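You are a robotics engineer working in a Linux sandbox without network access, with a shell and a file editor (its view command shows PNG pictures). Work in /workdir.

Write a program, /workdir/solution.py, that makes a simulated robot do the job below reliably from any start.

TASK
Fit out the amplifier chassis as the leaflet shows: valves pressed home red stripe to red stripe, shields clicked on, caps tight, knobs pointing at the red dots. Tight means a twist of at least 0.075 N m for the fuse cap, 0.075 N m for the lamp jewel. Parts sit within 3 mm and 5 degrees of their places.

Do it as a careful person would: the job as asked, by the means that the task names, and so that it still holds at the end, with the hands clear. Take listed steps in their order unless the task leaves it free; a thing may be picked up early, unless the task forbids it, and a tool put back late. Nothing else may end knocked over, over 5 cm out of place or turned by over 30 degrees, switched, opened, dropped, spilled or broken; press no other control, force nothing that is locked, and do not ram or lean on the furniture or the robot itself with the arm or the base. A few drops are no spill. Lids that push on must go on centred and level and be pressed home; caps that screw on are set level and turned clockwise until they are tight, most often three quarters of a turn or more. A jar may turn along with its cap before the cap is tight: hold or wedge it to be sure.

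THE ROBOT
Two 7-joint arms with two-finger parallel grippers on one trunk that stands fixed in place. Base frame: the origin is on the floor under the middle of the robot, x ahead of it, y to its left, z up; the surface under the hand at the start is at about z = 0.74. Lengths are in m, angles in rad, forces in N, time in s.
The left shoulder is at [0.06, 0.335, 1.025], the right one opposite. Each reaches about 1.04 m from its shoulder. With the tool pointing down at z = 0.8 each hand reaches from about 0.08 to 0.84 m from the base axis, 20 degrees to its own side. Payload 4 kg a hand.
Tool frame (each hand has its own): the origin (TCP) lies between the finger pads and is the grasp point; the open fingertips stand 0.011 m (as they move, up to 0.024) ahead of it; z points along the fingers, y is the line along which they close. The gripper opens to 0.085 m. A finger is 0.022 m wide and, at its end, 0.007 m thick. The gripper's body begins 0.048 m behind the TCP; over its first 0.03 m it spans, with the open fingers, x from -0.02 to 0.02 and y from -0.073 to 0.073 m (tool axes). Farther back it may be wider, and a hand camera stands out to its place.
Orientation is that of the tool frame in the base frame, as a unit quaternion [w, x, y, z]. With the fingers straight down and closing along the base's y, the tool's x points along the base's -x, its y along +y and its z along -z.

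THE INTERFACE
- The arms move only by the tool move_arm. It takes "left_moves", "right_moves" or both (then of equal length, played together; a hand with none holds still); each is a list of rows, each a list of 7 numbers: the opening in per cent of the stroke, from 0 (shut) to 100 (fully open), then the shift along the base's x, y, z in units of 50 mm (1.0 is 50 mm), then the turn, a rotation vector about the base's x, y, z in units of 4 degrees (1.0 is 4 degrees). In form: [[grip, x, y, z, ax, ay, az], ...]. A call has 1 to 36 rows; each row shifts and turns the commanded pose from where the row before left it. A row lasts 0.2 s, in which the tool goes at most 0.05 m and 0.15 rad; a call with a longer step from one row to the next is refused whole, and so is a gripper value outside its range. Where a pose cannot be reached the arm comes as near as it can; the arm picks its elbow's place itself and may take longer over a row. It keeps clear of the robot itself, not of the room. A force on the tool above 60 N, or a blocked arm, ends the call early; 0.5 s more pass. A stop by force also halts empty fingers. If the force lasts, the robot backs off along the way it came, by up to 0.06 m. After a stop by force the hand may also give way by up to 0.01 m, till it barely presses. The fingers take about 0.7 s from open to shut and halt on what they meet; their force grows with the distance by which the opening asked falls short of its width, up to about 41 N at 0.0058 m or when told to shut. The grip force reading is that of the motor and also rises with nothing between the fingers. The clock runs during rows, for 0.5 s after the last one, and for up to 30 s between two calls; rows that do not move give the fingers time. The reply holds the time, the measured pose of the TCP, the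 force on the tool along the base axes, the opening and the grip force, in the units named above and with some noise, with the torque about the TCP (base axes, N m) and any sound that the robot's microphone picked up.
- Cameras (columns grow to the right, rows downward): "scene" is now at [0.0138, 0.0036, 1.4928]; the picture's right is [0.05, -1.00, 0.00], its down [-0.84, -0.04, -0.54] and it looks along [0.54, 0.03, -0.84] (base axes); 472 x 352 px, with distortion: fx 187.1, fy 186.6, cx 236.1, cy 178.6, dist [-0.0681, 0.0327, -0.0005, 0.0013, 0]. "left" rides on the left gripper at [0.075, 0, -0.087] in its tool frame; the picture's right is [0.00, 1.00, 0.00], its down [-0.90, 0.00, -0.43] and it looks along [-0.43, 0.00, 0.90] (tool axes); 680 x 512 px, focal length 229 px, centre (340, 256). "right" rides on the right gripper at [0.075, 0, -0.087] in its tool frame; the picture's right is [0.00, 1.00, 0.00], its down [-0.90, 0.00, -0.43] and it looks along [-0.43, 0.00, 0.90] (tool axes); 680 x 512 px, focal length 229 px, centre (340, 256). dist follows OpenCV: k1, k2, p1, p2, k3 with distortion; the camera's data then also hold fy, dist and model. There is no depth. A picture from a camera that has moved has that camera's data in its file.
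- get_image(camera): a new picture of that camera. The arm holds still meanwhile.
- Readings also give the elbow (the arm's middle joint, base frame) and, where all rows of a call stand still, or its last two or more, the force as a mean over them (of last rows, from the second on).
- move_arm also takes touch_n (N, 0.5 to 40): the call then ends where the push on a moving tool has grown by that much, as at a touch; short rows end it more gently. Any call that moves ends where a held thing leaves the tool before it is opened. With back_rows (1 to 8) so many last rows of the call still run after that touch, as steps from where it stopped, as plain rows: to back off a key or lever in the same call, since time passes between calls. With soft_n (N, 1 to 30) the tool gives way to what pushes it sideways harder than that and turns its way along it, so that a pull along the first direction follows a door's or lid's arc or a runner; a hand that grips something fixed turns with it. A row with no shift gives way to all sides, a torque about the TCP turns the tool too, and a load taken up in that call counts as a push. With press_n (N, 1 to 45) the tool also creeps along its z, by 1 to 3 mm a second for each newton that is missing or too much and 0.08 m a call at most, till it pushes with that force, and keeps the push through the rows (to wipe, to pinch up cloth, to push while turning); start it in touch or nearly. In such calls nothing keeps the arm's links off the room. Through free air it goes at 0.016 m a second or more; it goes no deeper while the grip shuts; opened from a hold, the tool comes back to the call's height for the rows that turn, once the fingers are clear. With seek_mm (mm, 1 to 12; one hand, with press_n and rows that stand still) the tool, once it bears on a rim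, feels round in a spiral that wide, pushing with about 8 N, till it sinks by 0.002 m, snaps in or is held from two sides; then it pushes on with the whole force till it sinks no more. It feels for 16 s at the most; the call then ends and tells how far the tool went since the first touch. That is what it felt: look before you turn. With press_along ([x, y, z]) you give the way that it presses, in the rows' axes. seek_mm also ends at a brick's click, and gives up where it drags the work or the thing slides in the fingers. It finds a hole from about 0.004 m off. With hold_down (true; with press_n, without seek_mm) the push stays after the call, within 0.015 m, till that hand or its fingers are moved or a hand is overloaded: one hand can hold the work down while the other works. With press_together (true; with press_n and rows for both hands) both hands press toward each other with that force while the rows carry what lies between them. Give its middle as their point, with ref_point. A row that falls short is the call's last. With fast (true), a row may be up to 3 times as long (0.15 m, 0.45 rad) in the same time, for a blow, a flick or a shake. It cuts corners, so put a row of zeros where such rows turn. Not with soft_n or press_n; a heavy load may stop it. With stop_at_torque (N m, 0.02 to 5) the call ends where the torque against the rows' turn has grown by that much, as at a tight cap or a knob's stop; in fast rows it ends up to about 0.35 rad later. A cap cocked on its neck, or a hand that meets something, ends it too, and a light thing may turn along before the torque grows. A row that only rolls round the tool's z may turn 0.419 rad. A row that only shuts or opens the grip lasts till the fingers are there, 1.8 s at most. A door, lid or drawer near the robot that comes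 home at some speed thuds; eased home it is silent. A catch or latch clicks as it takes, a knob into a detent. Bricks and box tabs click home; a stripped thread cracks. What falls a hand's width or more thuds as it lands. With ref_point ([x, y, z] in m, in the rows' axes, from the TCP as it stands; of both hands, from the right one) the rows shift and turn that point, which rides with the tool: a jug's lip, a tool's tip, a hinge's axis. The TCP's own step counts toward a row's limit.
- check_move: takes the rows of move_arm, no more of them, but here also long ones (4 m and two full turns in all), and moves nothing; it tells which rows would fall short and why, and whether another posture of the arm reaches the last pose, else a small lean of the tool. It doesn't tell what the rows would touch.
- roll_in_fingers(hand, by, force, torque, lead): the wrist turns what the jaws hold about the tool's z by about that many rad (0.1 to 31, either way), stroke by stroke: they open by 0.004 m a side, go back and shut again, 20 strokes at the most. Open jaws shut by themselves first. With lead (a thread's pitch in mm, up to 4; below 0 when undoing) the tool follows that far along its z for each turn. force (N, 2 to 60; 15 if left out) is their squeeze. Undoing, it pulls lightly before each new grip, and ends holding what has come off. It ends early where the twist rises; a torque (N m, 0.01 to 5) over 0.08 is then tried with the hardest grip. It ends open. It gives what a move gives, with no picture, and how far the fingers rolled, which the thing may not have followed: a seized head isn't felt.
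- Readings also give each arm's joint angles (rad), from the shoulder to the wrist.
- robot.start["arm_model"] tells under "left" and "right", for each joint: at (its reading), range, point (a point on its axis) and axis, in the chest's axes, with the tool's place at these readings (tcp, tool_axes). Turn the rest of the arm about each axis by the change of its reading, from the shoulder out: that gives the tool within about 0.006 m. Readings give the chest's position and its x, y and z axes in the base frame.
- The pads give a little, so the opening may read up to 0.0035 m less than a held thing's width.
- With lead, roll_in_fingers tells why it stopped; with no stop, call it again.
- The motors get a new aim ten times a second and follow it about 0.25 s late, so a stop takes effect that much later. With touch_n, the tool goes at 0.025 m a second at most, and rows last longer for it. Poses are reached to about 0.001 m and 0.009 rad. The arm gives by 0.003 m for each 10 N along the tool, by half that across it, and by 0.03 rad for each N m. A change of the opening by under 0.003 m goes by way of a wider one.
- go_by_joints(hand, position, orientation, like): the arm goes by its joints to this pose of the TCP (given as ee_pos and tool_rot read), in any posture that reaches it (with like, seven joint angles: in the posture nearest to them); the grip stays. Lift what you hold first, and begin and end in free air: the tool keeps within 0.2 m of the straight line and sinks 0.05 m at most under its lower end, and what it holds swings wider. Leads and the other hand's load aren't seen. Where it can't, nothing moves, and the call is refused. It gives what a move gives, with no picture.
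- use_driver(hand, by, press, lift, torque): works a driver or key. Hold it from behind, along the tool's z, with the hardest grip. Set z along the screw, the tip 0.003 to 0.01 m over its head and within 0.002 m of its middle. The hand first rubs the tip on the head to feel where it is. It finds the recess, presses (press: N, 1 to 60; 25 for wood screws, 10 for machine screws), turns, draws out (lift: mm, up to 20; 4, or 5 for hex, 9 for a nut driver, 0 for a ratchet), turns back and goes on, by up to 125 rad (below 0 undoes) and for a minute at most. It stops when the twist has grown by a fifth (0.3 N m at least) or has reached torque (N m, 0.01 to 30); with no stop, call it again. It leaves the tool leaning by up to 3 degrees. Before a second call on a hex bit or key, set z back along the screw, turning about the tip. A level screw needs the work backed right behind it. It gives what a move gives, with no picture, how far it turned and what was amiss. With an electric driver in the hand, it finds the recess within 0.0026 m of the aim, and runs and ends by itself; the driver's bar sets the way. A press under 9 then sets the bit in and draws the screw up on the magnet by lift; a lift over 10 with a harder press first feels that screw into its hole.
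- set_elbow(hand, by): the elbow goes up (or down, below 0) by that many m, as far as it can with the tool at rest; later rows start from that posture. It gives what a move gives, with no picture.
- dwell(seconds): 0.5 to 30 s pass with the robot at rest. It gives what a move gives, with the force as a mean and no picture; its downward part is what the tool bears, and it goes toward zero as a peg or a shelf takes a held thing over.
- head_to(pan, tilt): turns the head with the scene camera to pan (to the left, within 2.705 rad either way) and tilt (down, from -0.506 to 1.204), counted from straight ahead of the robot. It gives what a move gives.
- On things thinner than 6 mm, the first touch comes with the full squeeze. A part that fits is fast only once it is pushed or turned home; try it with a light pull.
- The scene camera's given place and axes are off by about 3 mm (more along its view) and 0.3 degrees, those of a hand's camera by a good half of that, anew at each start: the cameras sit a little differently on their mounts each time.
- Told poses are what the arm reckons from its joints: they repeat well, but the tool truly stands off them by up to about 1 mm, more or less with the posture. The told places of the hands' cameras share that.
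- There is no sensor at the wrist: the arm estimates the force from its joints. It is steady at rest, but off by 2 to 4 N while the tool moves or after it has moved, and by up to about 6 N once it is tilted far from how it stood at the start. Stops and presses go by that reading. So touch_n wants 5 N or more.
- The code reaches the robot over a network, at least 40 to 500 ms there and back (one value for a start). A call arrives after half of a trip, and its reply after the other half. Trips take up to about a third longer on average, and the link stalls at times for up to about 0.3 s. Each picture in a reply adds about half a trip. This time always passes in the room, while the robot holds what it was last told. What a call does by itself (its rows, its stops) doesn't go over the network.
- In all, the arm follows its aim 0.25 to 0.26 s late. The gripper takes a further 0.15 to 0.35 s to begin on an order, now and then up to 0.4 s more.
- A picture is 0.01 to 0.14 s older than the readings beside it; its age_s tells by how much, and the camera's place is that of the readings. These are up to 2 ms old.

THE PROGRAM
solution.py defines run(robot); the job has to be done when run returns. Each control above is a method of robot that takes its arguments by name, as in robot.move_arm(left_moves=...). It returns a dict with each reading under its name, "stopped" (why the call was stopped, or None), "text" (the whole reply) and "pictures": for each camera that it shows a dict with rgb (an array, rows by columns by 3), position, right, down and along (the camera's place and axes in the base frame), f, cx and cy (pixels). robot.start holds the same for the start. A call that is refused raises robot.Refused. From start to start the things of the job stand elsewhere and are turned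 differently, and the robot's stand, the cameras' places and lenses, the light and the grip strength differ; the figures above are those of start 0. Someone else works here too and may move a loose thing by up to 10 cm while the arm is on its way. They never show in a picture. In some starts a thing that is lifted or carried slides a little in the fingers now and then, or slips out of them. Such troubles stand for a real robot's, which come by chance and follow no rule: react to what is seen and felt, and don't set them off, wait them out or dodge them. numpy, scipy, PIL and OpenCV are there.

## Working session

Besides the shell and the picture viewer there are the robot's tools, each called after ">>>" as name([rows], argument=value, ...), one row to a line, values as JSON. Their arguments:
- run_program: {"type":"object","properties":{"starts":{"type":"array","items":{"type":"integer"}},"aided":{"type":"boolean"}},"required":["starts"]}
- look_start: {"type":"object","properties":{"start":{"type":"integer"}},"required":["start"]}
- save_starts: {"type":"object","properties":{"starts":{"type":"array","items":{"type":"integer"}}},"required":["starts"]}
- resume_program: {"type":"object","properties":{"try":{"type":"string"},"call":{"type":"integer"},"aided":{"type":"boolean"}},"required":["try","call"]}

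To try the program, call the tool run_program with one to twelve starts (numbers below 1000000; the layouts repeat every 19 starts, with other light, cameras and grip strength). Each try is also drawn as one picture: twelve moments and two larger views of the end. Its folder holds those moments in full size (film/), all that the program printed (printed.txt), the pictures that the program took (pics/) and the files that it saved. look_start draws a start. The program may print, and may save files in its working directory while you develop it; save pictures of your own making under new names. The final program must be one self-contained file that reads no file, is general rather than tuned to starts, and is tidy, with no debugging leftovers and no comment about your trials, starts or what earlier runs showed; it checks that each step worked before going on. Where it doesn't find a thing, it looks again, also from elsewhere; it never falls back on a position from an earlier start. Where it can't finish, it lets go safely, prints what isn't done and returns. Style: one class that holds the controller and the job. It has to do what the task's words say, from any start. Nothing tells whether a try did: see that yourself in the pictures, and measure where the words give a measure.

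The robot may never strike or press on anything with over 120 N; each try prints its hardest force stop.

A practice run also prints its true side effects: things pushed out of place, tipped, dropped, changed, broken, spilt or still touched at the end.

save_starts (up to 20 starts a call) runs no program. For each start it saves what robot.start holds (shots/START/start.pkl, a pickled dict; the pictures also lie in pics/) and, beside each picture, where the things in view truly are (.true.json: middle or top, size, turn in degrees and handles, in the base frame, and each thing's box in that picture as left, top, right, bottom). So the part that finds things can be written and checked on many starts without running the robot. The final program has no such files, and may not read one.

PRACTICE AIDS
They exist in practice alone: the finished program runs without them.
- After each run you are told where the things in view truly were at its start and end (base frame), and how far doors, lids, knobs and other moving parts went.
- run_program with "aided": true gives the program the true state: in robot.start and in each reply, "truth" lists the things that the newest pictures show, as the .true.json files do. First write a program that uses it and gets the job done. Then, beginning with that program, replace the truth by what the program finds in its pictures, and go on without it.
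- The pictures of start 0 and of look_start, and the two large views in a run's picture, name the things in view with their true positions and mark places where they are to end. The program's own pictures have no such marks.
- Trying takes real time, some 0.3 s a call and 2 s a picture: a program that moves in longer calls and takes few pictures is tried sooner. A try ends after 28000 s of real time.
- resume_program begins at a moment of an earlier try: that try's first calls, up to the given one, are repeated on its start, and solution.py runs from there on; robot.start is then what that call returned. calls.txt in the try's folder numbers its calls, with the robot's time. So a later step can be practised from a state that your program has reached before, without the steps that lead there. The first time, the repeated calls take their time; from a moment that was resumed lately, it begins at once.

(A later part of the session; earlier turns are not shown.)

```bash
cd /workdir; ls; wc -l src/*.py; cat src/a_head.py src/b_see.py
```

```text
dev
pics
runs
shots
solution.py
src
start0
v
  116 src/a_head.py
  483 src/b_see.py
  163 src/c_room.py
  299 src/d_plan.py
  754 src/e_job.py
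 1815 total
"""Fit out the valve amplifier chassis in the order that its leaflet shows."""
from functools import lru_cache
from itertools import product
from types import SimpleNamespace as Record

import cv2
import numpy as np
from scipy.ndimage import maximum_filter
from scipy.optimize import least_squares
from scipy.spatial.transform import Rotation

cv2.setNumThreads(1)

MM = 1e-3
EX, EY, EZ = np.eye(3)
DOWN = np.diag([-1.0, 1.0, -1.0])
SIDE = {'left': 1, 'right': -1}
OTHER = {'left': 'right', 'right': 'left'}
BENCH_Z = 0.74


# ---------------------------------------------------------------- geometry

def unit(v):
    return v / np.maximum(np.linalg.norm(v, axis=-1, keepdims=True), 1e-9)


def turn(axis, degrees):
    return Rotation.from_rotvec(np.radians(degrees) * unit(np.asarray(axis, float))).as_matrix()


def swing(a, b):
    """The shortest rotation that takes direction a to direction b."""
    return turn(np.cross(a, b), angle(a, b))


def angle(a, b):
    return np.degrees(np.arctan2(np.linalg.norm(np.cross(a, b), axis=-1), np.sum(a * b, -1)))


def wrap(degrees):
    return (degrees + 180) % 360 - 180


def bearing(v):
    return np.degrees(np.arctan2(v[1], v[0]))


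def across(axis):
    """Two unit vectors square to the axis and to each other."""
    u = unit(np.cross(EY if abs(axis[2]) > 0.7 else EZ, axis))
    return u, np.cross(axis, u)


def ramp(value, zero, one):
    return np.clip((value - zero) / (one - zero), 0, 1)


def box(name, low, high, origin=(0, 0, 0), axes=np.eye(3)):
    """A box given by two corners (mm) in the frame at origin with these axes."""
    low, high = np.array(low) * MM, np.array(high) * MM
    return Record(name=name, centre=origin + axes @ (low + high) / 2, half=abs(high - low) / 2, axes=axes)


def corners(b):
    return b.centre + np.array(list(product((-1, 1), repeat=3))) * b.half @ b.axes.T


def placed(thing, pos, axes):
    """A box or a part, given in the frame at pos with these axes, in the frame outside it."""
    fields = dict(vars(thing))
    for name, value in vars(thing).items():
        if name in ('centre', 'top'):
            fields[name] = pos + axes @ value
        elif name in ('axes', 'axis', 'mark') and value is not None:
            fields[name] = axes @ value
    return Record(**fields)


def box_gap(b, points):
    q = abs((points - b.centre) @ b.axes) - b.half
    return np.linalg.norm(np.maximum(q, 0), axis=-1) + np.minimum(q.max(-1), 0)


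def plane_grid(centre, axes, rows, columns, step):
    a, b = np.arange(-rows, rows + 1) * step, np.arange(-columns, columns + 1) * step
    return centre + a[:, None, None] * axes[:, 0] + b[None, :, None] * axes[:, 1]


# ---------------------------------------------------------------- the hand

def reach_of_tips(width):
    """How far the fingertips stand ahead of the TCP at this opening."""
    return 0.024 - 0.013 * (max(width - 0.01, 0) / 0.075) ** 2


def hand_boxes(width):
    """The gripper, its camera and the wrist as boxes in the tool frame."""
    w, tip = width / MM / 2, reach_of_tips(width) / MM
    boxes = [box('palm', (-20, -40, -100), (20, 40, -48)),
             box('camera', (20, -16, -118), (99, 16, -80)),
             box('plug', (-57, -20, -126), (-20, 20, -79)),
             box('bracket', (20, -50, -190), (83, 50, -129)),
             box('neck', (-36, -36, -240), (36, 36, -88)),
             box('wrist', (-50, -50, -370), (50, 50, -240))]
    for s in (-1, 1):
        boxes.append(box('finger', (-11, s * w, tip - 40), (11, s * (w + 8), tip)))
        joint, corner, knuckle = (w + 7.5, tip - 44.5), (w + 25.5, tip - 51), (max(58, w + 25), -72)
        for a, b, depth in ((joint, corner, 13.5), (corner, knuckle, 13.5), (joint, (12.7, -78), 19.5)):
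            a, b = np.array([0, s * a[0], a[1]]), np.array([0, s * b[0], b[1]])
            along = unit(b - a)
            axes = np.stack([EX, np.cross(along, EX), along], 1)
            boxes.append(box('link', (-depth, -6.5, -6), (depth, 6.5, np.linalg.norm(b - a) + 6), a * MM, axes))
        boxes.append(box('link', (-13.5, s * 30, -88), (13.5, s * (max(58, w + 25) + 5), -66)))
    return boxes


# ---------------------------------------------------------------- pictures

def make_view(picture, mount=np.zeros(6)):
    """A picture with its camera; mount is the camera's correction (shift, turn) in its own axes."""
    axes = Rotation.from_matrix(np.stack([picture[k] for k in ('right', 'down', 'along')], 1)).as_matrix()
    return Record(rgb=picture['rgb'], pos=picture['position'] + axes @ mount[:3],
                  axes=axes @ Rotation.from_rotvec(mount[3:]).as_matrix(), dist=picture.get('dist'),
                  f=np.array([picture['f'], picture.get('fy', picture['f'])]),
                  c=np.array([picture['cx'], picture['cy']]) - 0.5)


def project(view, points):
    p = (points - view.pos) @ view.axes
    q = p[..., :2] / np.maximum(p[..., 2:], 1e-3)
    if view.dist is not None:
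        k1, k2, p1, p2, k3 = view.dist
        x, y = q[..., 0], q[..., 1]
        r = x * x + y * y
        g = 1 + r * (k1 + r * (k2 + r * k3))
        q = np.stack([x * g + 2 * p1 * x * y + p2 * (r + 2 * x * x), y * g + p1 * (r + 2 * y * y) + 2 * p2 * x * y], -1)
    return q * view.f + view.c


def lookup(image, pixels):
    """The image's values at these pixels (rows x columns x 2); zero outside it."""
    return cv2.remap(image, np.ascontiguousarray(pixels, np.float32), None, cv2.INTER_LINEAR)


def blur(image, sigma):
    return cv2.GaussianBlur(image, (0, 0), sigma)


def set_depth(view, boxes):
    """Note for each pixel how far (mm) it can see among these boxes; returns where it looks at the bench."""
    rows, columns = view.rgb.shape[:2]
    u, v = np.meshgrid(np.arange(0.5, columns, 2), np.arange(0.5, rows, 2))
    rays = np.stack([(u - view.c[0]) / view.f[0], (v - view.c[1]) / view.f[1], np.ones_like(u)], -1) @ view.axes.T
    rays = rays.astype(np.float32)
    floor = np.minimum((BENCH_Z - view.pos[2]) / np.minimum(rays[..., 2], -1e-6), 2).astype(np.float32)
    depth = floor.copy()
    for b in boxes:
        ahead = (corners(b) - view.pos) @ view.axes[:, 2]
        if ahead.max() < 0:
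            continue
        window = np.s_[:, :]
        if ahead.min() > 0.01:
            outline = np.maximum(project(view, corners(b)) / 2, 0).astype(int)
            (u0, v0), (u1, v1) = outline.min(0), outline.max(0) + 2
            window = np.s_[v0:v1, u0:u1]
        start, near, far = (view.pos - b.centre) @ b.axes, 0, 9
        for k in range(3):
            step = 1 / (rays[window] @ b.axes[:, k].astype(np.float32) + 1e-9)
            middle, half = -float(start[k]) * step, float(b.half[k]) * abs(step)
            near, far = np.maximum(near, middle - half), np.minimum(far, middle + half)
        depth[window] = np.where(near < far, np.minimum(depth[window], near), depth[window])
    view.depth = (cv2.resize(depth, (columns, rows)) * 1000 * ~view.hidden).astype(np.uint16)
    return (cv2.resize(np.uint8((depth == floor) & (floor < 0.6)), (columns, rows)) > 0) & ~view.hidden


def hand_mask(view, tcp, axes, width):
    mask = np.zeros(view.rgb.shape[:2], np.uint8)
    for b in hand_boxes(width):
        if b.name in ('palm', 'finger', 'link'):
            outline = np.clip(project(view, tcp + corners(b) @ axes.T), -5000, 5000).astype(np.int32)
            cv2.fillConvexPoly(mask, cv2.convexHull(outline), 1)
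    return cv2.dilate(mask, np.ones((5, 5), np.uint8)) > 0


def develop(view, boxes, hidden, bench_colour):
    """Add the maps that the part finder reads; colours are taken relative to the bench's."""
    view.hidden = hidden
    bench = set_depth(view, boxes)
    light = np.log(blur(view.rgb.astype(np.float32), 0.6) + 8)
    colour = light @ np.array([[1 / 3, 1, 0], [1 / 3, -1, 1], [1 / 3, 0, -1]], np.float32)
    wood = colour[bench & (colour[..., 2] > 0.25) & (colour[..., 1] > 0.08)][::7]
    view.bench_colour = np.median(wood, 0) if len(wood) > 500 else bench_colour
    colour -= view.bench_colour
    level = np.exp(colour[..., 0] / 2)
    busy = blur(np.minimum(abs(level - blur(level, 2)), 0.12), 1.5)
    view.colour = np.clip(np.dstack([colour * [50, 100, 100] + 128, busy * 2000]) + 0.5, 0, 255).astype(np.uint8)
    shade = np.dstack([2 * level, 1.2 * colour[..., 1] * level, 1.2 * colour[..., 2] * level])
    maps = []
    for sigma, floor in ((0.6, 0.02), (2.0, 0.01)):
        gy, gx = np.gradient(blur(shade, sigma), axis=(0, 1))
        xx, yy, xy = (gx * gx).sum(2), (gy * gy).sum(2), (gx * gy).sum(2)
        strength = np.sqrt(xx + yy) + 1e-6
        scale = 60 / strength / (blur(strength, 1.5 + sigma) + floor)
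        maps += [(xx - yy) * scale, 2 * xy * scale]
    view.edges = np.clip(np.dstack(maps) + 128.5, 0, 255).astype(np.uint8)
    return view


def channels(colour):
    """Brightness, red against green, green against blue (log ratios to the bench's) and local contrast."""
    c = colour.astype(np.float32)
    return (c[..., 0] - 128) / 50, (c[..., 1] - 128) / 100, (c[..., 2] - 128) / 100, c[..., 3] / 2000


def likeness(colour, ranges):
    """How well the colours fit a material, from 0 to 1."""
    levels = channels(np.arange(256)[:, None].repeat(4, 1))
    fit = 1
    for k, (level, (low, high), soft) in enumerate(zip(levels, ranges, (0.2, 0.05, 0.06, 0.015))):
        fit = fit * np.exp(-((level - np.clip(level, low, high)) / soft) ** 2)[colour[..., k]]
    return fit


# ---------------------------------------------------------------- the parts

def shape(length, sides=(), rims=(), dome=None, bands=(), faces=()):
    """Probe points of a turned part, in mm from its foot, for its outline and for its materials.

    A point's five numbers go with (top, axis, toward the camera, sideways, up the picture). Its six weights go
    with (always, seen from the side, from above, from below, top rim in sight, foot rim in sight).
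    """
    points, tangents, weights = [], [], []
    for s0, s1, r0, r1 in sides:
        n = int(np.clip((s1 - s0) / 4, 2, 8))
        for t, y in product((np.arange(n) + 0.5) / n, (-1, 1)):
            points.append((s0 + t * (s1 - s0), 0, y * (r0 + t * (r1 - r0)), 0))
            tangents.append((s1 - s0, 0, y * (r1 - r0), 0))
            weights.append(np.array([0, 1, 0, 0, 0, 0]) * (s1 - s0) / n)
    for s, r, facing in rims:
        n = 16 if r > 6 else 8
        for phi in (np.arange(n) + 0.5) * 2 * np.pi / n:
            x, y = np.cos(phi), np.sin(phi)
            if x > 0 or facing:
                points.append((s, r * x, r * y, 0))
                tangents.append((0, -y, x, 0))
                weight = [0, 1, facing > 0, facing < 0, 0, 0] if x > 0 else [0, 0, 0, 0, facing > 0, facing < 0]
                weights.append(np.array(weight) * 5 * r / n)
    patches = []
    if dome:
        s, r, height, material = dome
        for phi in (np.arange(10) + 0.5) * np.pi / 10:
            y, z = np.cos(phi), np.sin(phi)
            points.append((s, 0, r * y, r * z))
            tangents.append((0, 0, -z, y))
            weights.append(np.array([1, 0, 0, 0, 0, 0]) * np.pi * r / 10)
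        spots = [(s + 0.6 * height, 0, 0.6 * r * y, 0) for y in (-1, 0, 1)]
        spots += [(s + 0.3 * height, 0.5 * r, 0.4 * r * y, 0) for y in (-1, 1)]
        spots += [(s, 0, 0.3 * r * y, 0.7 * r) for y in (-1, 1)]
        patches.append((material, spots, [0.6, 0, 0.4, -0.6, 0, 0]))
    for s0, s1, r, material in bands:
        spots = [(s0 + t * (s1 - s0), r * np.cos(phi), r * np.sin(phi), 0)
                 for t in (0.2, 0.5, 0.8) for phi in (-0.7, 0, 0.7)]
        patches.append((material, spots, [0, 1, 0, 0, 0, 0]))
    for s, r, material in faces:
        spots = [(s, r * np.cos(phi), r * np.sin(phi), 0) for phi in np.arange(8) * np.pi / 4]
        patches.append((material, spots, [0, 0, s > 0, s == 0, 0, 0]))

    def table(rows, first):
        rows = (np.array(rows, float) - [first * length, 0, 0, 0]) * MM
        return np.column_stack([np.full(len(rows), first), rows]).astype(np.float32)

    return Record(points=table(points, 1), tangents=table(tangents, 0), weights=np.array(weights, np.float32),
                  patches=[(m, table(spots, 1), np.array(w, np.float32)) for m, spots, w in patches],
                  squash=dome[2] / dome[1] if dome else 1)


# Ranges of brightness, red/green, green/blue and local contrast.
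MATERIALS = {
    'mirror': ((-0.6, 0.9), (-0.2, -0.08), (-0.4, -0.2), (0.04, 1)),
    'plate': ((-0.9, -0.25), (-0.18, -0.08), (-0.32, -0.2), (0, 1)),
    'black': ((-3, -0.8), (-0.2, 0.06), (-0.36, 0.1), (0, 1)),
    'red': ((-1, 0), (0.5, 1.3), (-0.4, 0.1), (0, 1)),
    'brown': ((-1.3, -0.3), (0.18, 0.55), (-0.2, 0.12), (0, 1)),
    'brass': ((-1, 0.3), (0.03, 0.35), (0.25, 1.3), (0, 1)),
    'white': ((0.1, 1), (-0.2, -0.1), (-0.42, -0.2), (0, 1)),
    'cream': ((0.15, 0.9), (-0.14, -0.08), (-0.19, -0.11), (0, 1)),
    'pale': ((-0.5, 0.9), (-0.18, -0.05), (-0.3, -0.08), (0, 1)),
    'bench': ((-1.2, 0.6), (-0.04, 0.06), (-0.07, 0.12), (0, 0.03)),
    'rack': ((-1.2, -0.4), (-0.2, -0.13), (-0.37, -0.25), (0, 1)),
    'grey': ((-0.5, 0.9), (-0.19, -0.11), (-0.35, -0.2), (0, 1)),
}
SHAPES = {
    'fuse': dict(length=32, sides=[(0, 32, 3.2, 3.2)], rims=[(32, 3.1, 1), (25.6, 3.2, 0), (6.4, 3.2, 0), (0, 3.1, -1)],
                 bands=[(7, 25, 3, 'grey')], faces=[(32, 1.3, 'white')]),
    'bulb': dict(length=27, sides=[(0, 12, 4.5, 4.5), (13, 23, 4.7, 5.1)], rims=[(12.3, 4.4, 0), (0.3, 4.3, -1)],
                 dome=(23, 4.9, 4.5, 'white'), bands=[(1, 11, 4.5, 'brass'), (14, 23, 5, 'pale')]),
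    'fuse cap': dict(length=18, sides=[(1, 17, 8.8, 8.8)], rims=[(17.8, 8.2, 1), (0.8, 8.5, -1)],
                     bands=[(1, 17, 9, 'black')], faces=[(18, 5, 'black'), (0, 6, 'black')]),
    'jewel': dict(length=22, sides=[(0, 9, 10.3, 10.3), (11, 16, 8, 8)], rims=[(11, 7.8, 0), (0, 10, -1)],
                  dome=(15, 8.2, 7.5, 'red'), bands=[(11, 17, 8, 'red')]),
    'knob': dict(length=17, sides=[(3, 17, 10.1, 9)], rims=[(17, 9, 1), (0, 10.8, -1)],
                 bands=[(2, 16, 9.5, 'pale')], faces=[(17, 5, 'cream'), (0, 7, 'cream')]),
    'shield': dict(length=67, sides=[(0, 64, 14, 14)], rims=[(66.6, 13.1, 1), (66.6, 5.6, 1), (0, 14, -1)],
                   bands=[(5, 62, 14, 'pale')], faces=[(67, 9.7, 'grey'), (67, 3, 'black')]),
    'small valve': dict(length=58, sides=[(9, 45, 10.7, 10.7), (19, 37, 7.3, 7.3)],
                        rims=[(45.8, 10.3, 0), (18.5, 7.5, 0), (10, 10.3, -1)],
                        dome=(46, 10.3, 8.5, 'mirror'), bands=[(19, 37, 7, 'plate')]),
    'power valve': dict(length=82, sides=[(14, 34, 15.6, 15.6), (35, 69, 14.5, 14.5)],
                        rims=[(69.5, 14.5, 0), (34, 15, 0), (14, 15.6, -1)],
                        dome=(71, 14.5, 12.5, 'mirror'), bands=[(15, 33, 15.5, 'black'), (48, 66, 9, 'plate')]),
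< truncated lines 328-330 >
...')]),
    'thumb nut': dict(length=10, sides=[(1, 9, 8.8, 8.8)], rims=[(9.5, 8.4, 1), (0.5, 8.5, -1)],
                      bands=[(1, 9, 9, 'black')], faces=[(10, 6, 'black')]),
}
# The score of a clear sighting.
CLEAR = {'fuse': 1.55, 'bulb': 1.4, 'fuse cap': 1.55, 'jewel': 1.4, 'knob': 1.55, 'shield': 1.5, 'small valve': 1.12,
         'power valve': 1.2, 'rectifier': 1.0, 'thumb nut': 1.55}
# Points (height over the foot, radius, slope of the surface in degrees) of the red stripe or the knob's pointer.
MARK = {'small valve': [(s, 10.7, 0) for s in range(12, 46, 4)] + [(48, 10.2, 20), (50.5, 9, 35), (52.5, 7.2, 50), (54, 5, 65)],
        'power valve': [(s, 15.6, 0) for s in range(17, 33, 3)] + [(73, 14.2, 15), (76, 13.2, 30), (79, 11, 45), (81, 8.5, 60)],
        'rectifier': [(s, 15.6, 0) for s in range(17, 33, 3)] + [(88, 17.5, 20), (91, 15.8, 40), (93.5, 13, 55), (95, 10, 70)],
        'knob': [(17, r, 90) for r in (4, 5, 6, 7, 8)] + [(s, 10.4 - s / 13, 5) for s in (5, 8, 11, 14)]}
# How far above the bench (mm) the foot of a part is when it stands in its hole of the rack.
IN_RACK = {'fuse': 4, 'bulb': 8, 'small valve': 13, 'power valve': 6, 'rectifier': 6}
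# What draws the eye to each kind: material, size (mm) and depths under the top (mm) at which it may show.
CUES = {
    'fuse': [('white', 3, (0, 10, 16))],
    'bulb': [('white', 4, (4,)), ('brass', 4, (21,))],
    'fuse cap': [('black', 8, (7,))],
    'thumb nut': [('black', 8, (4,))],
    'jewel': [('red', 7, (6,))],
    'knob': [('cream', 8, (1, 8, 16))],
    'shield': [('black', 5, (0,)), ('grey', 12, (2, 18, 34, 50))],
    'small valve': [('mirror', 9, (9,)), ('plate', 8, (28,))],
    'power valve': [('mirror', 12, (9,)), ('black', 13, (58,))],
    'rectifier': [('mirror', 12, (9,)), ('brown', 13, (71,))],
}
MODELS = {name: shape(**spec) for name, spec in SHAPES.items()}


def rate(views, kind, tops, axes, coarse=False):
    """How well the outline, and how well the materials, of a part in these poses fit the views."""
    model = MODELS[kind]
    pos, rot = np.array([v.pos for v in views]), np.array([v.axes for v in views])
    top, axis = (tops - pos[:, None]) @ rot, axes @ rot
    eye = -unit(top)
    cos = np.sum(eye * axis, -1, keepdims=True)
    sin = np.sqrt(np.maximum(1 - cos * cos, 0))
    toward = unit(eye - cos * axis)
    upward = (sin * axis - cos * toward) * np.hypot(model.squash * sin, cos)
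    basis = np.stack([top, axis, toward, np.cross(axis, toward), upward], 2).astype(np.float32)
    aspect = np.concatenate([np.ones_like(cos), sin, np.maximum(cos, 0), np.maximum(-cos, 0),
                             ramp(cos, -0.1, 0.1), ramp(-cos, -0.1, 0.1)], -1).astype(np.float32)

    def read(table, layer):
        p = table @ basis
        q = p[..., :2] / np.maximum(p[..., 2:], 1e-3)
        pixels = [np.float32(v.f) * k + np.float32(v.c) for v, k in zip(views, q)]
        depth = np.array([lookup(v.depth, k) for v, k in zip(views, pixels)])
        values = np.array([lookup(getattr(v, layer), k) for v, k in zip(views, pixels)])
        return q, values, (depth > p[..., 2] * 1000 - 4) & (p[..., 2] > 0.03)

    q, e, seen = read(model.points, 'edges')
    e = e[..., 2 * coarse:2 * coarse + 2] - np.float32(128)
    t = model.tangents @ basis
    tx, ty = t[..., 0] - q[..., 0] * t[..., 2], t[..., 1] - q[..., 1] * t[..., 2]
    edge = (e[..., 0] * (ty * ty - tx * tx) - e[..., 1] * 2 * tx * ty) / (tx * tx + ty * ty + 1e-20) / 60
    weight = aspect @ model.weights.T
    weight /= weight.sum(-1, keepdims=True)
    outline = (edge * weight * seen).sum((0, 2)) / ((weight * seen).sum((0, 2)) + 0.3)
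    total, amount = 0, 0.3
    for material, table, weight in model.patches:
        _, colour, seen = read(table, 'colour')
        weight = seen * np.maximum(aspect @ weight, 0)[..., None] / len(table)
        total = total + (likeness(colour, MATERIALS[material]) * weight).sum((0, 2))
        amount = amount + weight.sum((0, 2))
    return outline, total / amount


def length_of(kind):
    return SHAPES[kind]['length'] * MM


def radius_of(kind):
    return max(side[2] for side in SHAPES[kind]['sides']) * MM


def middle_of(part):
    return part.top - part.axis * length_of(part.kind) / 2


def lowest(kind, tops, axes):
    spec = SHAPES[kind]
    rings = [(s, r) for s0, s1, r0, r1 in spec['sides'] for s, r in ((s0, r0), (s1, r1))] + [(0, 4), (spec['length'], 2)]
    s, radius = np.array(rings).T * MM
    up = axes[..., 2:]
    return (tops[..., 2:] + (s - length_of(kind)) * up - radius * np.sqrt(np.maximum(1 - up * up, 0))).min(-1)


def balls(kind, tops, axes):
    """Centres and radius of a row of balls that fills the part."""
    length = length_of(kind)
    radius = min(radius_of(kind), length / 2)
    depths = np.linspace(radius, length - SHAPES[kind]['sides'][0][0] * MM / 2 - radius, int(1.5 * length / radius))
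    return tops[..., None, :] - depths[:, None] * axes[..., None, :], radius


def merit(views, kind, tops, axes, solids, coarse=False):
    """The fit to the views; where solids are given, less a penalty for being sunk into them or afloat."""
    outline, material = rate(views, kind, tops, axes, coarse)
    score = outline + 0.5 * material
    if solids is None:
        return score
    gaps = [lowest(kind, tops, axes) - BENCH_Z]
    centres, radius = balls(kind, tops, axes)
    for b in solids:
        gap = box_gap(b, centres).min(-1) - radius
        gaps.append(np.where(axes[:, 2] > 0.999, np.maximum(gap, 0), gap) if b.name == 'rack' and kind in IN_RACK else gap)
    gaps = np.array(gaps)
    return score - 60 * np.maximum(-0.002 - gaps, 0).sum(0) - 25 * np.maximum(gaps.min(0) - 0.005, 0)


def polish(views, kind, middle, axis, solids, freedom, steps=(3, 1.5, 0.8, 0.4, 0.2)):
    """Move a part to where it fits the views best.

    It may 'slide' level, 'creep' along its axis, 'shift' any way, 'swivel' as it lies, or go 'free'.
    """
    half = length_of(kind) / 2
    if solids is not None:
        solids = [b for b in solids if box_gap(b, middle) < half + 0.03]
    for step in steps:
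        for _ in range(6):
            u, v = across(axis)
            shifts = {'slide': (EX, EY), 'creep': (axis,), 'swivel': (u, axis)}.get(freedom, (u, v, axis))
            tilts = {'swivel': (u,), 'free': (u, v)}.get(freedom, ())
            lever = step * MM / 2 / max(half, 0.012)
            moves = [(np.zeros(3), axis)] + [(s * step * MM * d, axis) for d in shifts for s in (-1, 1)]
            moves += [(s * lever * half * end * d, unit(axis + s * lever * d)) for d in tilts for s in (-1, 1) for end in (-1, 1)]
            middles, axes = middle + np.array([m[0] for m in moves]), np.array([m[1] for m in moves])
            score = merit(views, kind, middles + half * axes, axes, solids, coarse=step > 2)
            best = score.argmax()
            middle, axis = middles[best], axes[best]
            if best == 0:
                break
    return Record(kind=kind, top=middle + half * axis, axis=axis, score=score[best], mark=None)


def settle(views, part, solids):
    """Fit the part as leaning freely, and as standing or lying on what is under it, which is likelier."""
    kind, half = part.kind, length_of(part.kind) / 2
    free = polish(views, kind, middle_of(part), part.axis, solids, 'free')
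    middle, rests = middle_of(free), []
    levels = [BENCH_Z] + [b.centre[2] + b.half[2] for b in solids
                          if b.axes[2, 2] > 0.99 and box_gap(b, np.array([*middle[:2], b.centre[2]])) < 0.003]
    if free.axis[2] > 0.75:
        if kind in IN_RACK and any(b.name == 'rack' and box_gap(b, free.top - 1.8 * half * EZ) < 0.01 for b in solids):
            levels.append(BENCH_Z + IN_RACK[kind] * MM)
        rests += [([*free.top[:2], z + half], EZ, 'slide', 0.1) for z in levels]
    if free.axis[2] < -0.75:
        rests += [([*middle[:2], z + half], axis, 'slide', bonus) for z in levels for axis, bonus in ((-EZ, 0.05), (EZ, 0.1))]
    if abs(free.axis[2]) < 0.6:
        rests += [([*middle[:2], z + radius_of(kind)], unit(free.axis * [1, 1, 0]), 'swivel', 0.08) for z in levels]
    fits, stubby = [free], half < 0.012
    for start, axis, freedom, bonus in rests:
        if abs(start[2] - middle[2]) < 0.008:
            fits.append(polish(views, kind, np.array(start), axis, solids, freedom))
            fits[-1].score += bonus
    free.score -= 0.12 * stubby
    return max(fits, key=lambda p: p.score)


def best_views(views, point, count):
    """The nearest views that show the point."""
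    shown = [v for v in views
             if lookup(v.depth, project(v, point[None, None]))[0, 0] * MM > (point - v.pos) @ v.axes[:, 2] - 0.01 > 0]
    return sorted(shown, key=lambda v: np.linalg.norm(v.pos - point))[:count]


def shares(views, materials, low, high, step):
    """For each cell (z, x, y) of a grid and each material: the share of the views that show it there."""
    xs, ys, zs = (np.arange(a, b + step / 2, step, dtype=np.float32) for a, b in zip(low, high))
    total = np.zeros((len(zs), len(xs), len(ys), len(materials)), np.float32)
    amount = np.full(total.shape[:3], 0.5, np.float32)
    for v in views:
        maps = np.dstack([cv2.convertScaleAbs(blur(likeness(v.colour, MATERIALS[m]), 1), alpha=255) for m in materials])
        rot, f, c = np.float32(v.axes), np.float32(v.f), np.float32(v.c)
        flat = xs[:, None, None] * rot[0] + ys[:, None] * rot[1] - np.float32(v.pos @ v.axes)
        for k, z in enumerate(zs):
            p = flat + z * rot[2]
            pixels = p[..., :2] / np.maximum(p[..., 2:], 1e-3) * f + c
            weight = (lookup(v.depth, pixels) > p[..., 2] * 1000 - 3) * ramp(p[..., 2], 0.45, 0.25) * (p[..., 2] > 0.04)
            total[k] += lookup(maps, pixels).reshape(total.shape[1:]) * weight[..., None]
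            amount[k] += weight
    total /= 255 * amount[..., None]
    return total, amount


def cue_points(views, cues, solids, low, high, count):
    """For each (material, size): the free places between low and high where the views agree on such a blob."""
    step = 0.003
    materials = sorted({m for m, _ in cues})
    share, _ = shares(views, materials, low, high, step)
    found = {}
    for material, size in cues:
        sigma = size * MM / step
        blob = np.array([blur(s, 0.5 * sigma) - 0.8 * blur(s, 1.4 * sigma) for s in share[..., materials.index(material)]])
        k, i, j = np.nonzero((blob > 0.06) & (blob == maximum_filter(blob, (5, 2 * int(sigma) + 1, 2 * int(sigma) + 1))))
        points = (low + np.column_stack([i, j, k]) * step)[np.argsort(-blob[k, i, j])]
        for b in solids:
            points = points[box_gap(b, points) > (0.002 if b.name != 'rack' else -0.002)]
        found[material, size] = points[:count]
    return found


DIRECTIONS = np.array([EZ, -EZ] + [turn(EZ, a) @ turn(EY, tilt) @ EZ
                                   for tilt, n in ((20, 8), (40, 14), (65, 20), (90, 24)) for a in np.arange(n) * 360 / n])


def find_parts(views, kinds, solids, low, high, count=12):
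    """The poses of these kinds that the views support between low and high."""
    cues = cue_points(views, {c[:2] for kind in kinds for c in CUES[kind]}, solids, np.array(low), high, 2 * count)
    found = []
    for kind in kinds:
        guesses = []
        for material, size, depths in CUES[kind]:
            axes = np.tile(DIRECTIONS, (len(depths), 1))
            for point in cues[material, size]:
                near = best_views(views, point, 7)
                tops = point + axes * np.repeat(depths, len(DIRECTIONS))[:, None] * MM
                sunk = np.maximum(BENCH_Z - lowest(kind, tops, axes), 0)
                tops[:, 2] += sunk
                able = np.flatnonzero(sunk < 0.012)
                if len(near) < 2 or not len(able):
                    continue
                score = merit(near[:5], kind, tops[able], axes[able], [b for b in solids if box_gap(b, point) < 0.1], True)
                for group in (abs(axes[able, 2]) > 0.99, abs(axes[able, 2]) < 0.99):
                    k = np.where(group, score, -9).argmax()
                    if group[k] and score[k] > 0.3:
                        guesses.append((score[k], near, Record(kind=kind, top=tops[able[k]], axis=axes[able[k]])))
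        fits = []
        for _, near, guess in sorted(guesses, key=lambda g: -g[0])[:2 * count]:
            fit = polish(near, kind, middle_of(guess), guess.axis, solids, 'free' if abs(guess.axis[2]) < 0.99 else 'shift', (3, 1.5))
            fits.append((fit, near))
        kept = []
        for fit, near in sorted(fits, key=lambda f: -f[0].score):
            if len(kept) < count and fit.score > 0.5 and not any(
                    np.linalg.norm(fit.top - p.top) < 0.006 and angle(fit.axis, p.axis) < 25 for p in kept):
                kept.append(settle(near, fit, solids))
        found += kept
    return found


def strongest(parts):
    """The parts that no more trusted one overlaps."""
    kept = []
    for part in sorted(parts, key=lambda p: -trust(p)):
        if not any(overlap(part, other) for other in kept):
            kept.append(part)
    return kept


def trust(part):
    return part.score / CLEAR[part.kind]


def overlap(a, b):
    (p, r), (q, s) = balls(a.kind, a.top, a.axis), balls(b.kind, b.top, b.axis)
    return np.linalg.norm(p[:, None] - q, axis=-1).min() < max(0.75 * (r + s), max(r, s))


def find_mark(views, part):
    """The direction from the part's axis to its stripe or pointer; None where it has none or none shows."""
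    if part.kind not in MARK:
        return None
    s, r, slope = np.array(MARK[part.kind], float).T[:, :, None, None]
    u, v = across(part.axis)
    phi = np.radians(np.arange(360))[:, None]
    radial = np.cos(phi) * u + np.sin(phi) * v
    points = part.top + (s * MM - length_of(part.kind)) * part.axis + r * MM * radial
    normals = np.cos(np.radians(slope)) * radial + np.sin(np.radians(slope)) * part.axis
    total, amount = np.zeros(360), np.full(360, 1.0)
    for view in views:
        pixels, depth = project(view, points), (points - view.pos) @ view.axes[:, 2]
        level, red, _, _ = channels(lookup(view.colour, pixels))
        value = -level if part.kind == 'knob' else 2 * red
        ring = cv2.blur(np.tile(value, 3), (7, 1))
        ridge = ring[:, 360:720] - np.maximum(ring[:, 340:700], ring[:, 380:740])
        weight = ramp(np.sum(unit(view.pos - points) * normals, -1), 0.1, 0.6) * (0.15 / np.maximum(depth, 0.1)) ** 2
        weight *= lookup(view.depth, pixels) * MM > depth - 0.004
        total += (np.clip(ridge, 0, 1.5) * weight).sum(0)
        amount += weight.sum(0)
    profile = np.convolve(np.tile(total / amount, 3), np.hanning(9) / 4, 'same')[360:720]
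    near = (profile.argmax() + np.arange(-15, 16)) % 360
    share = np.maximum(profile[near] - profile.max() / 2, 1e-9)
    return unit(share @ radial[near]) if profile.max() > (0.12 if part.kind == 'knob' else 0.25) else None
```

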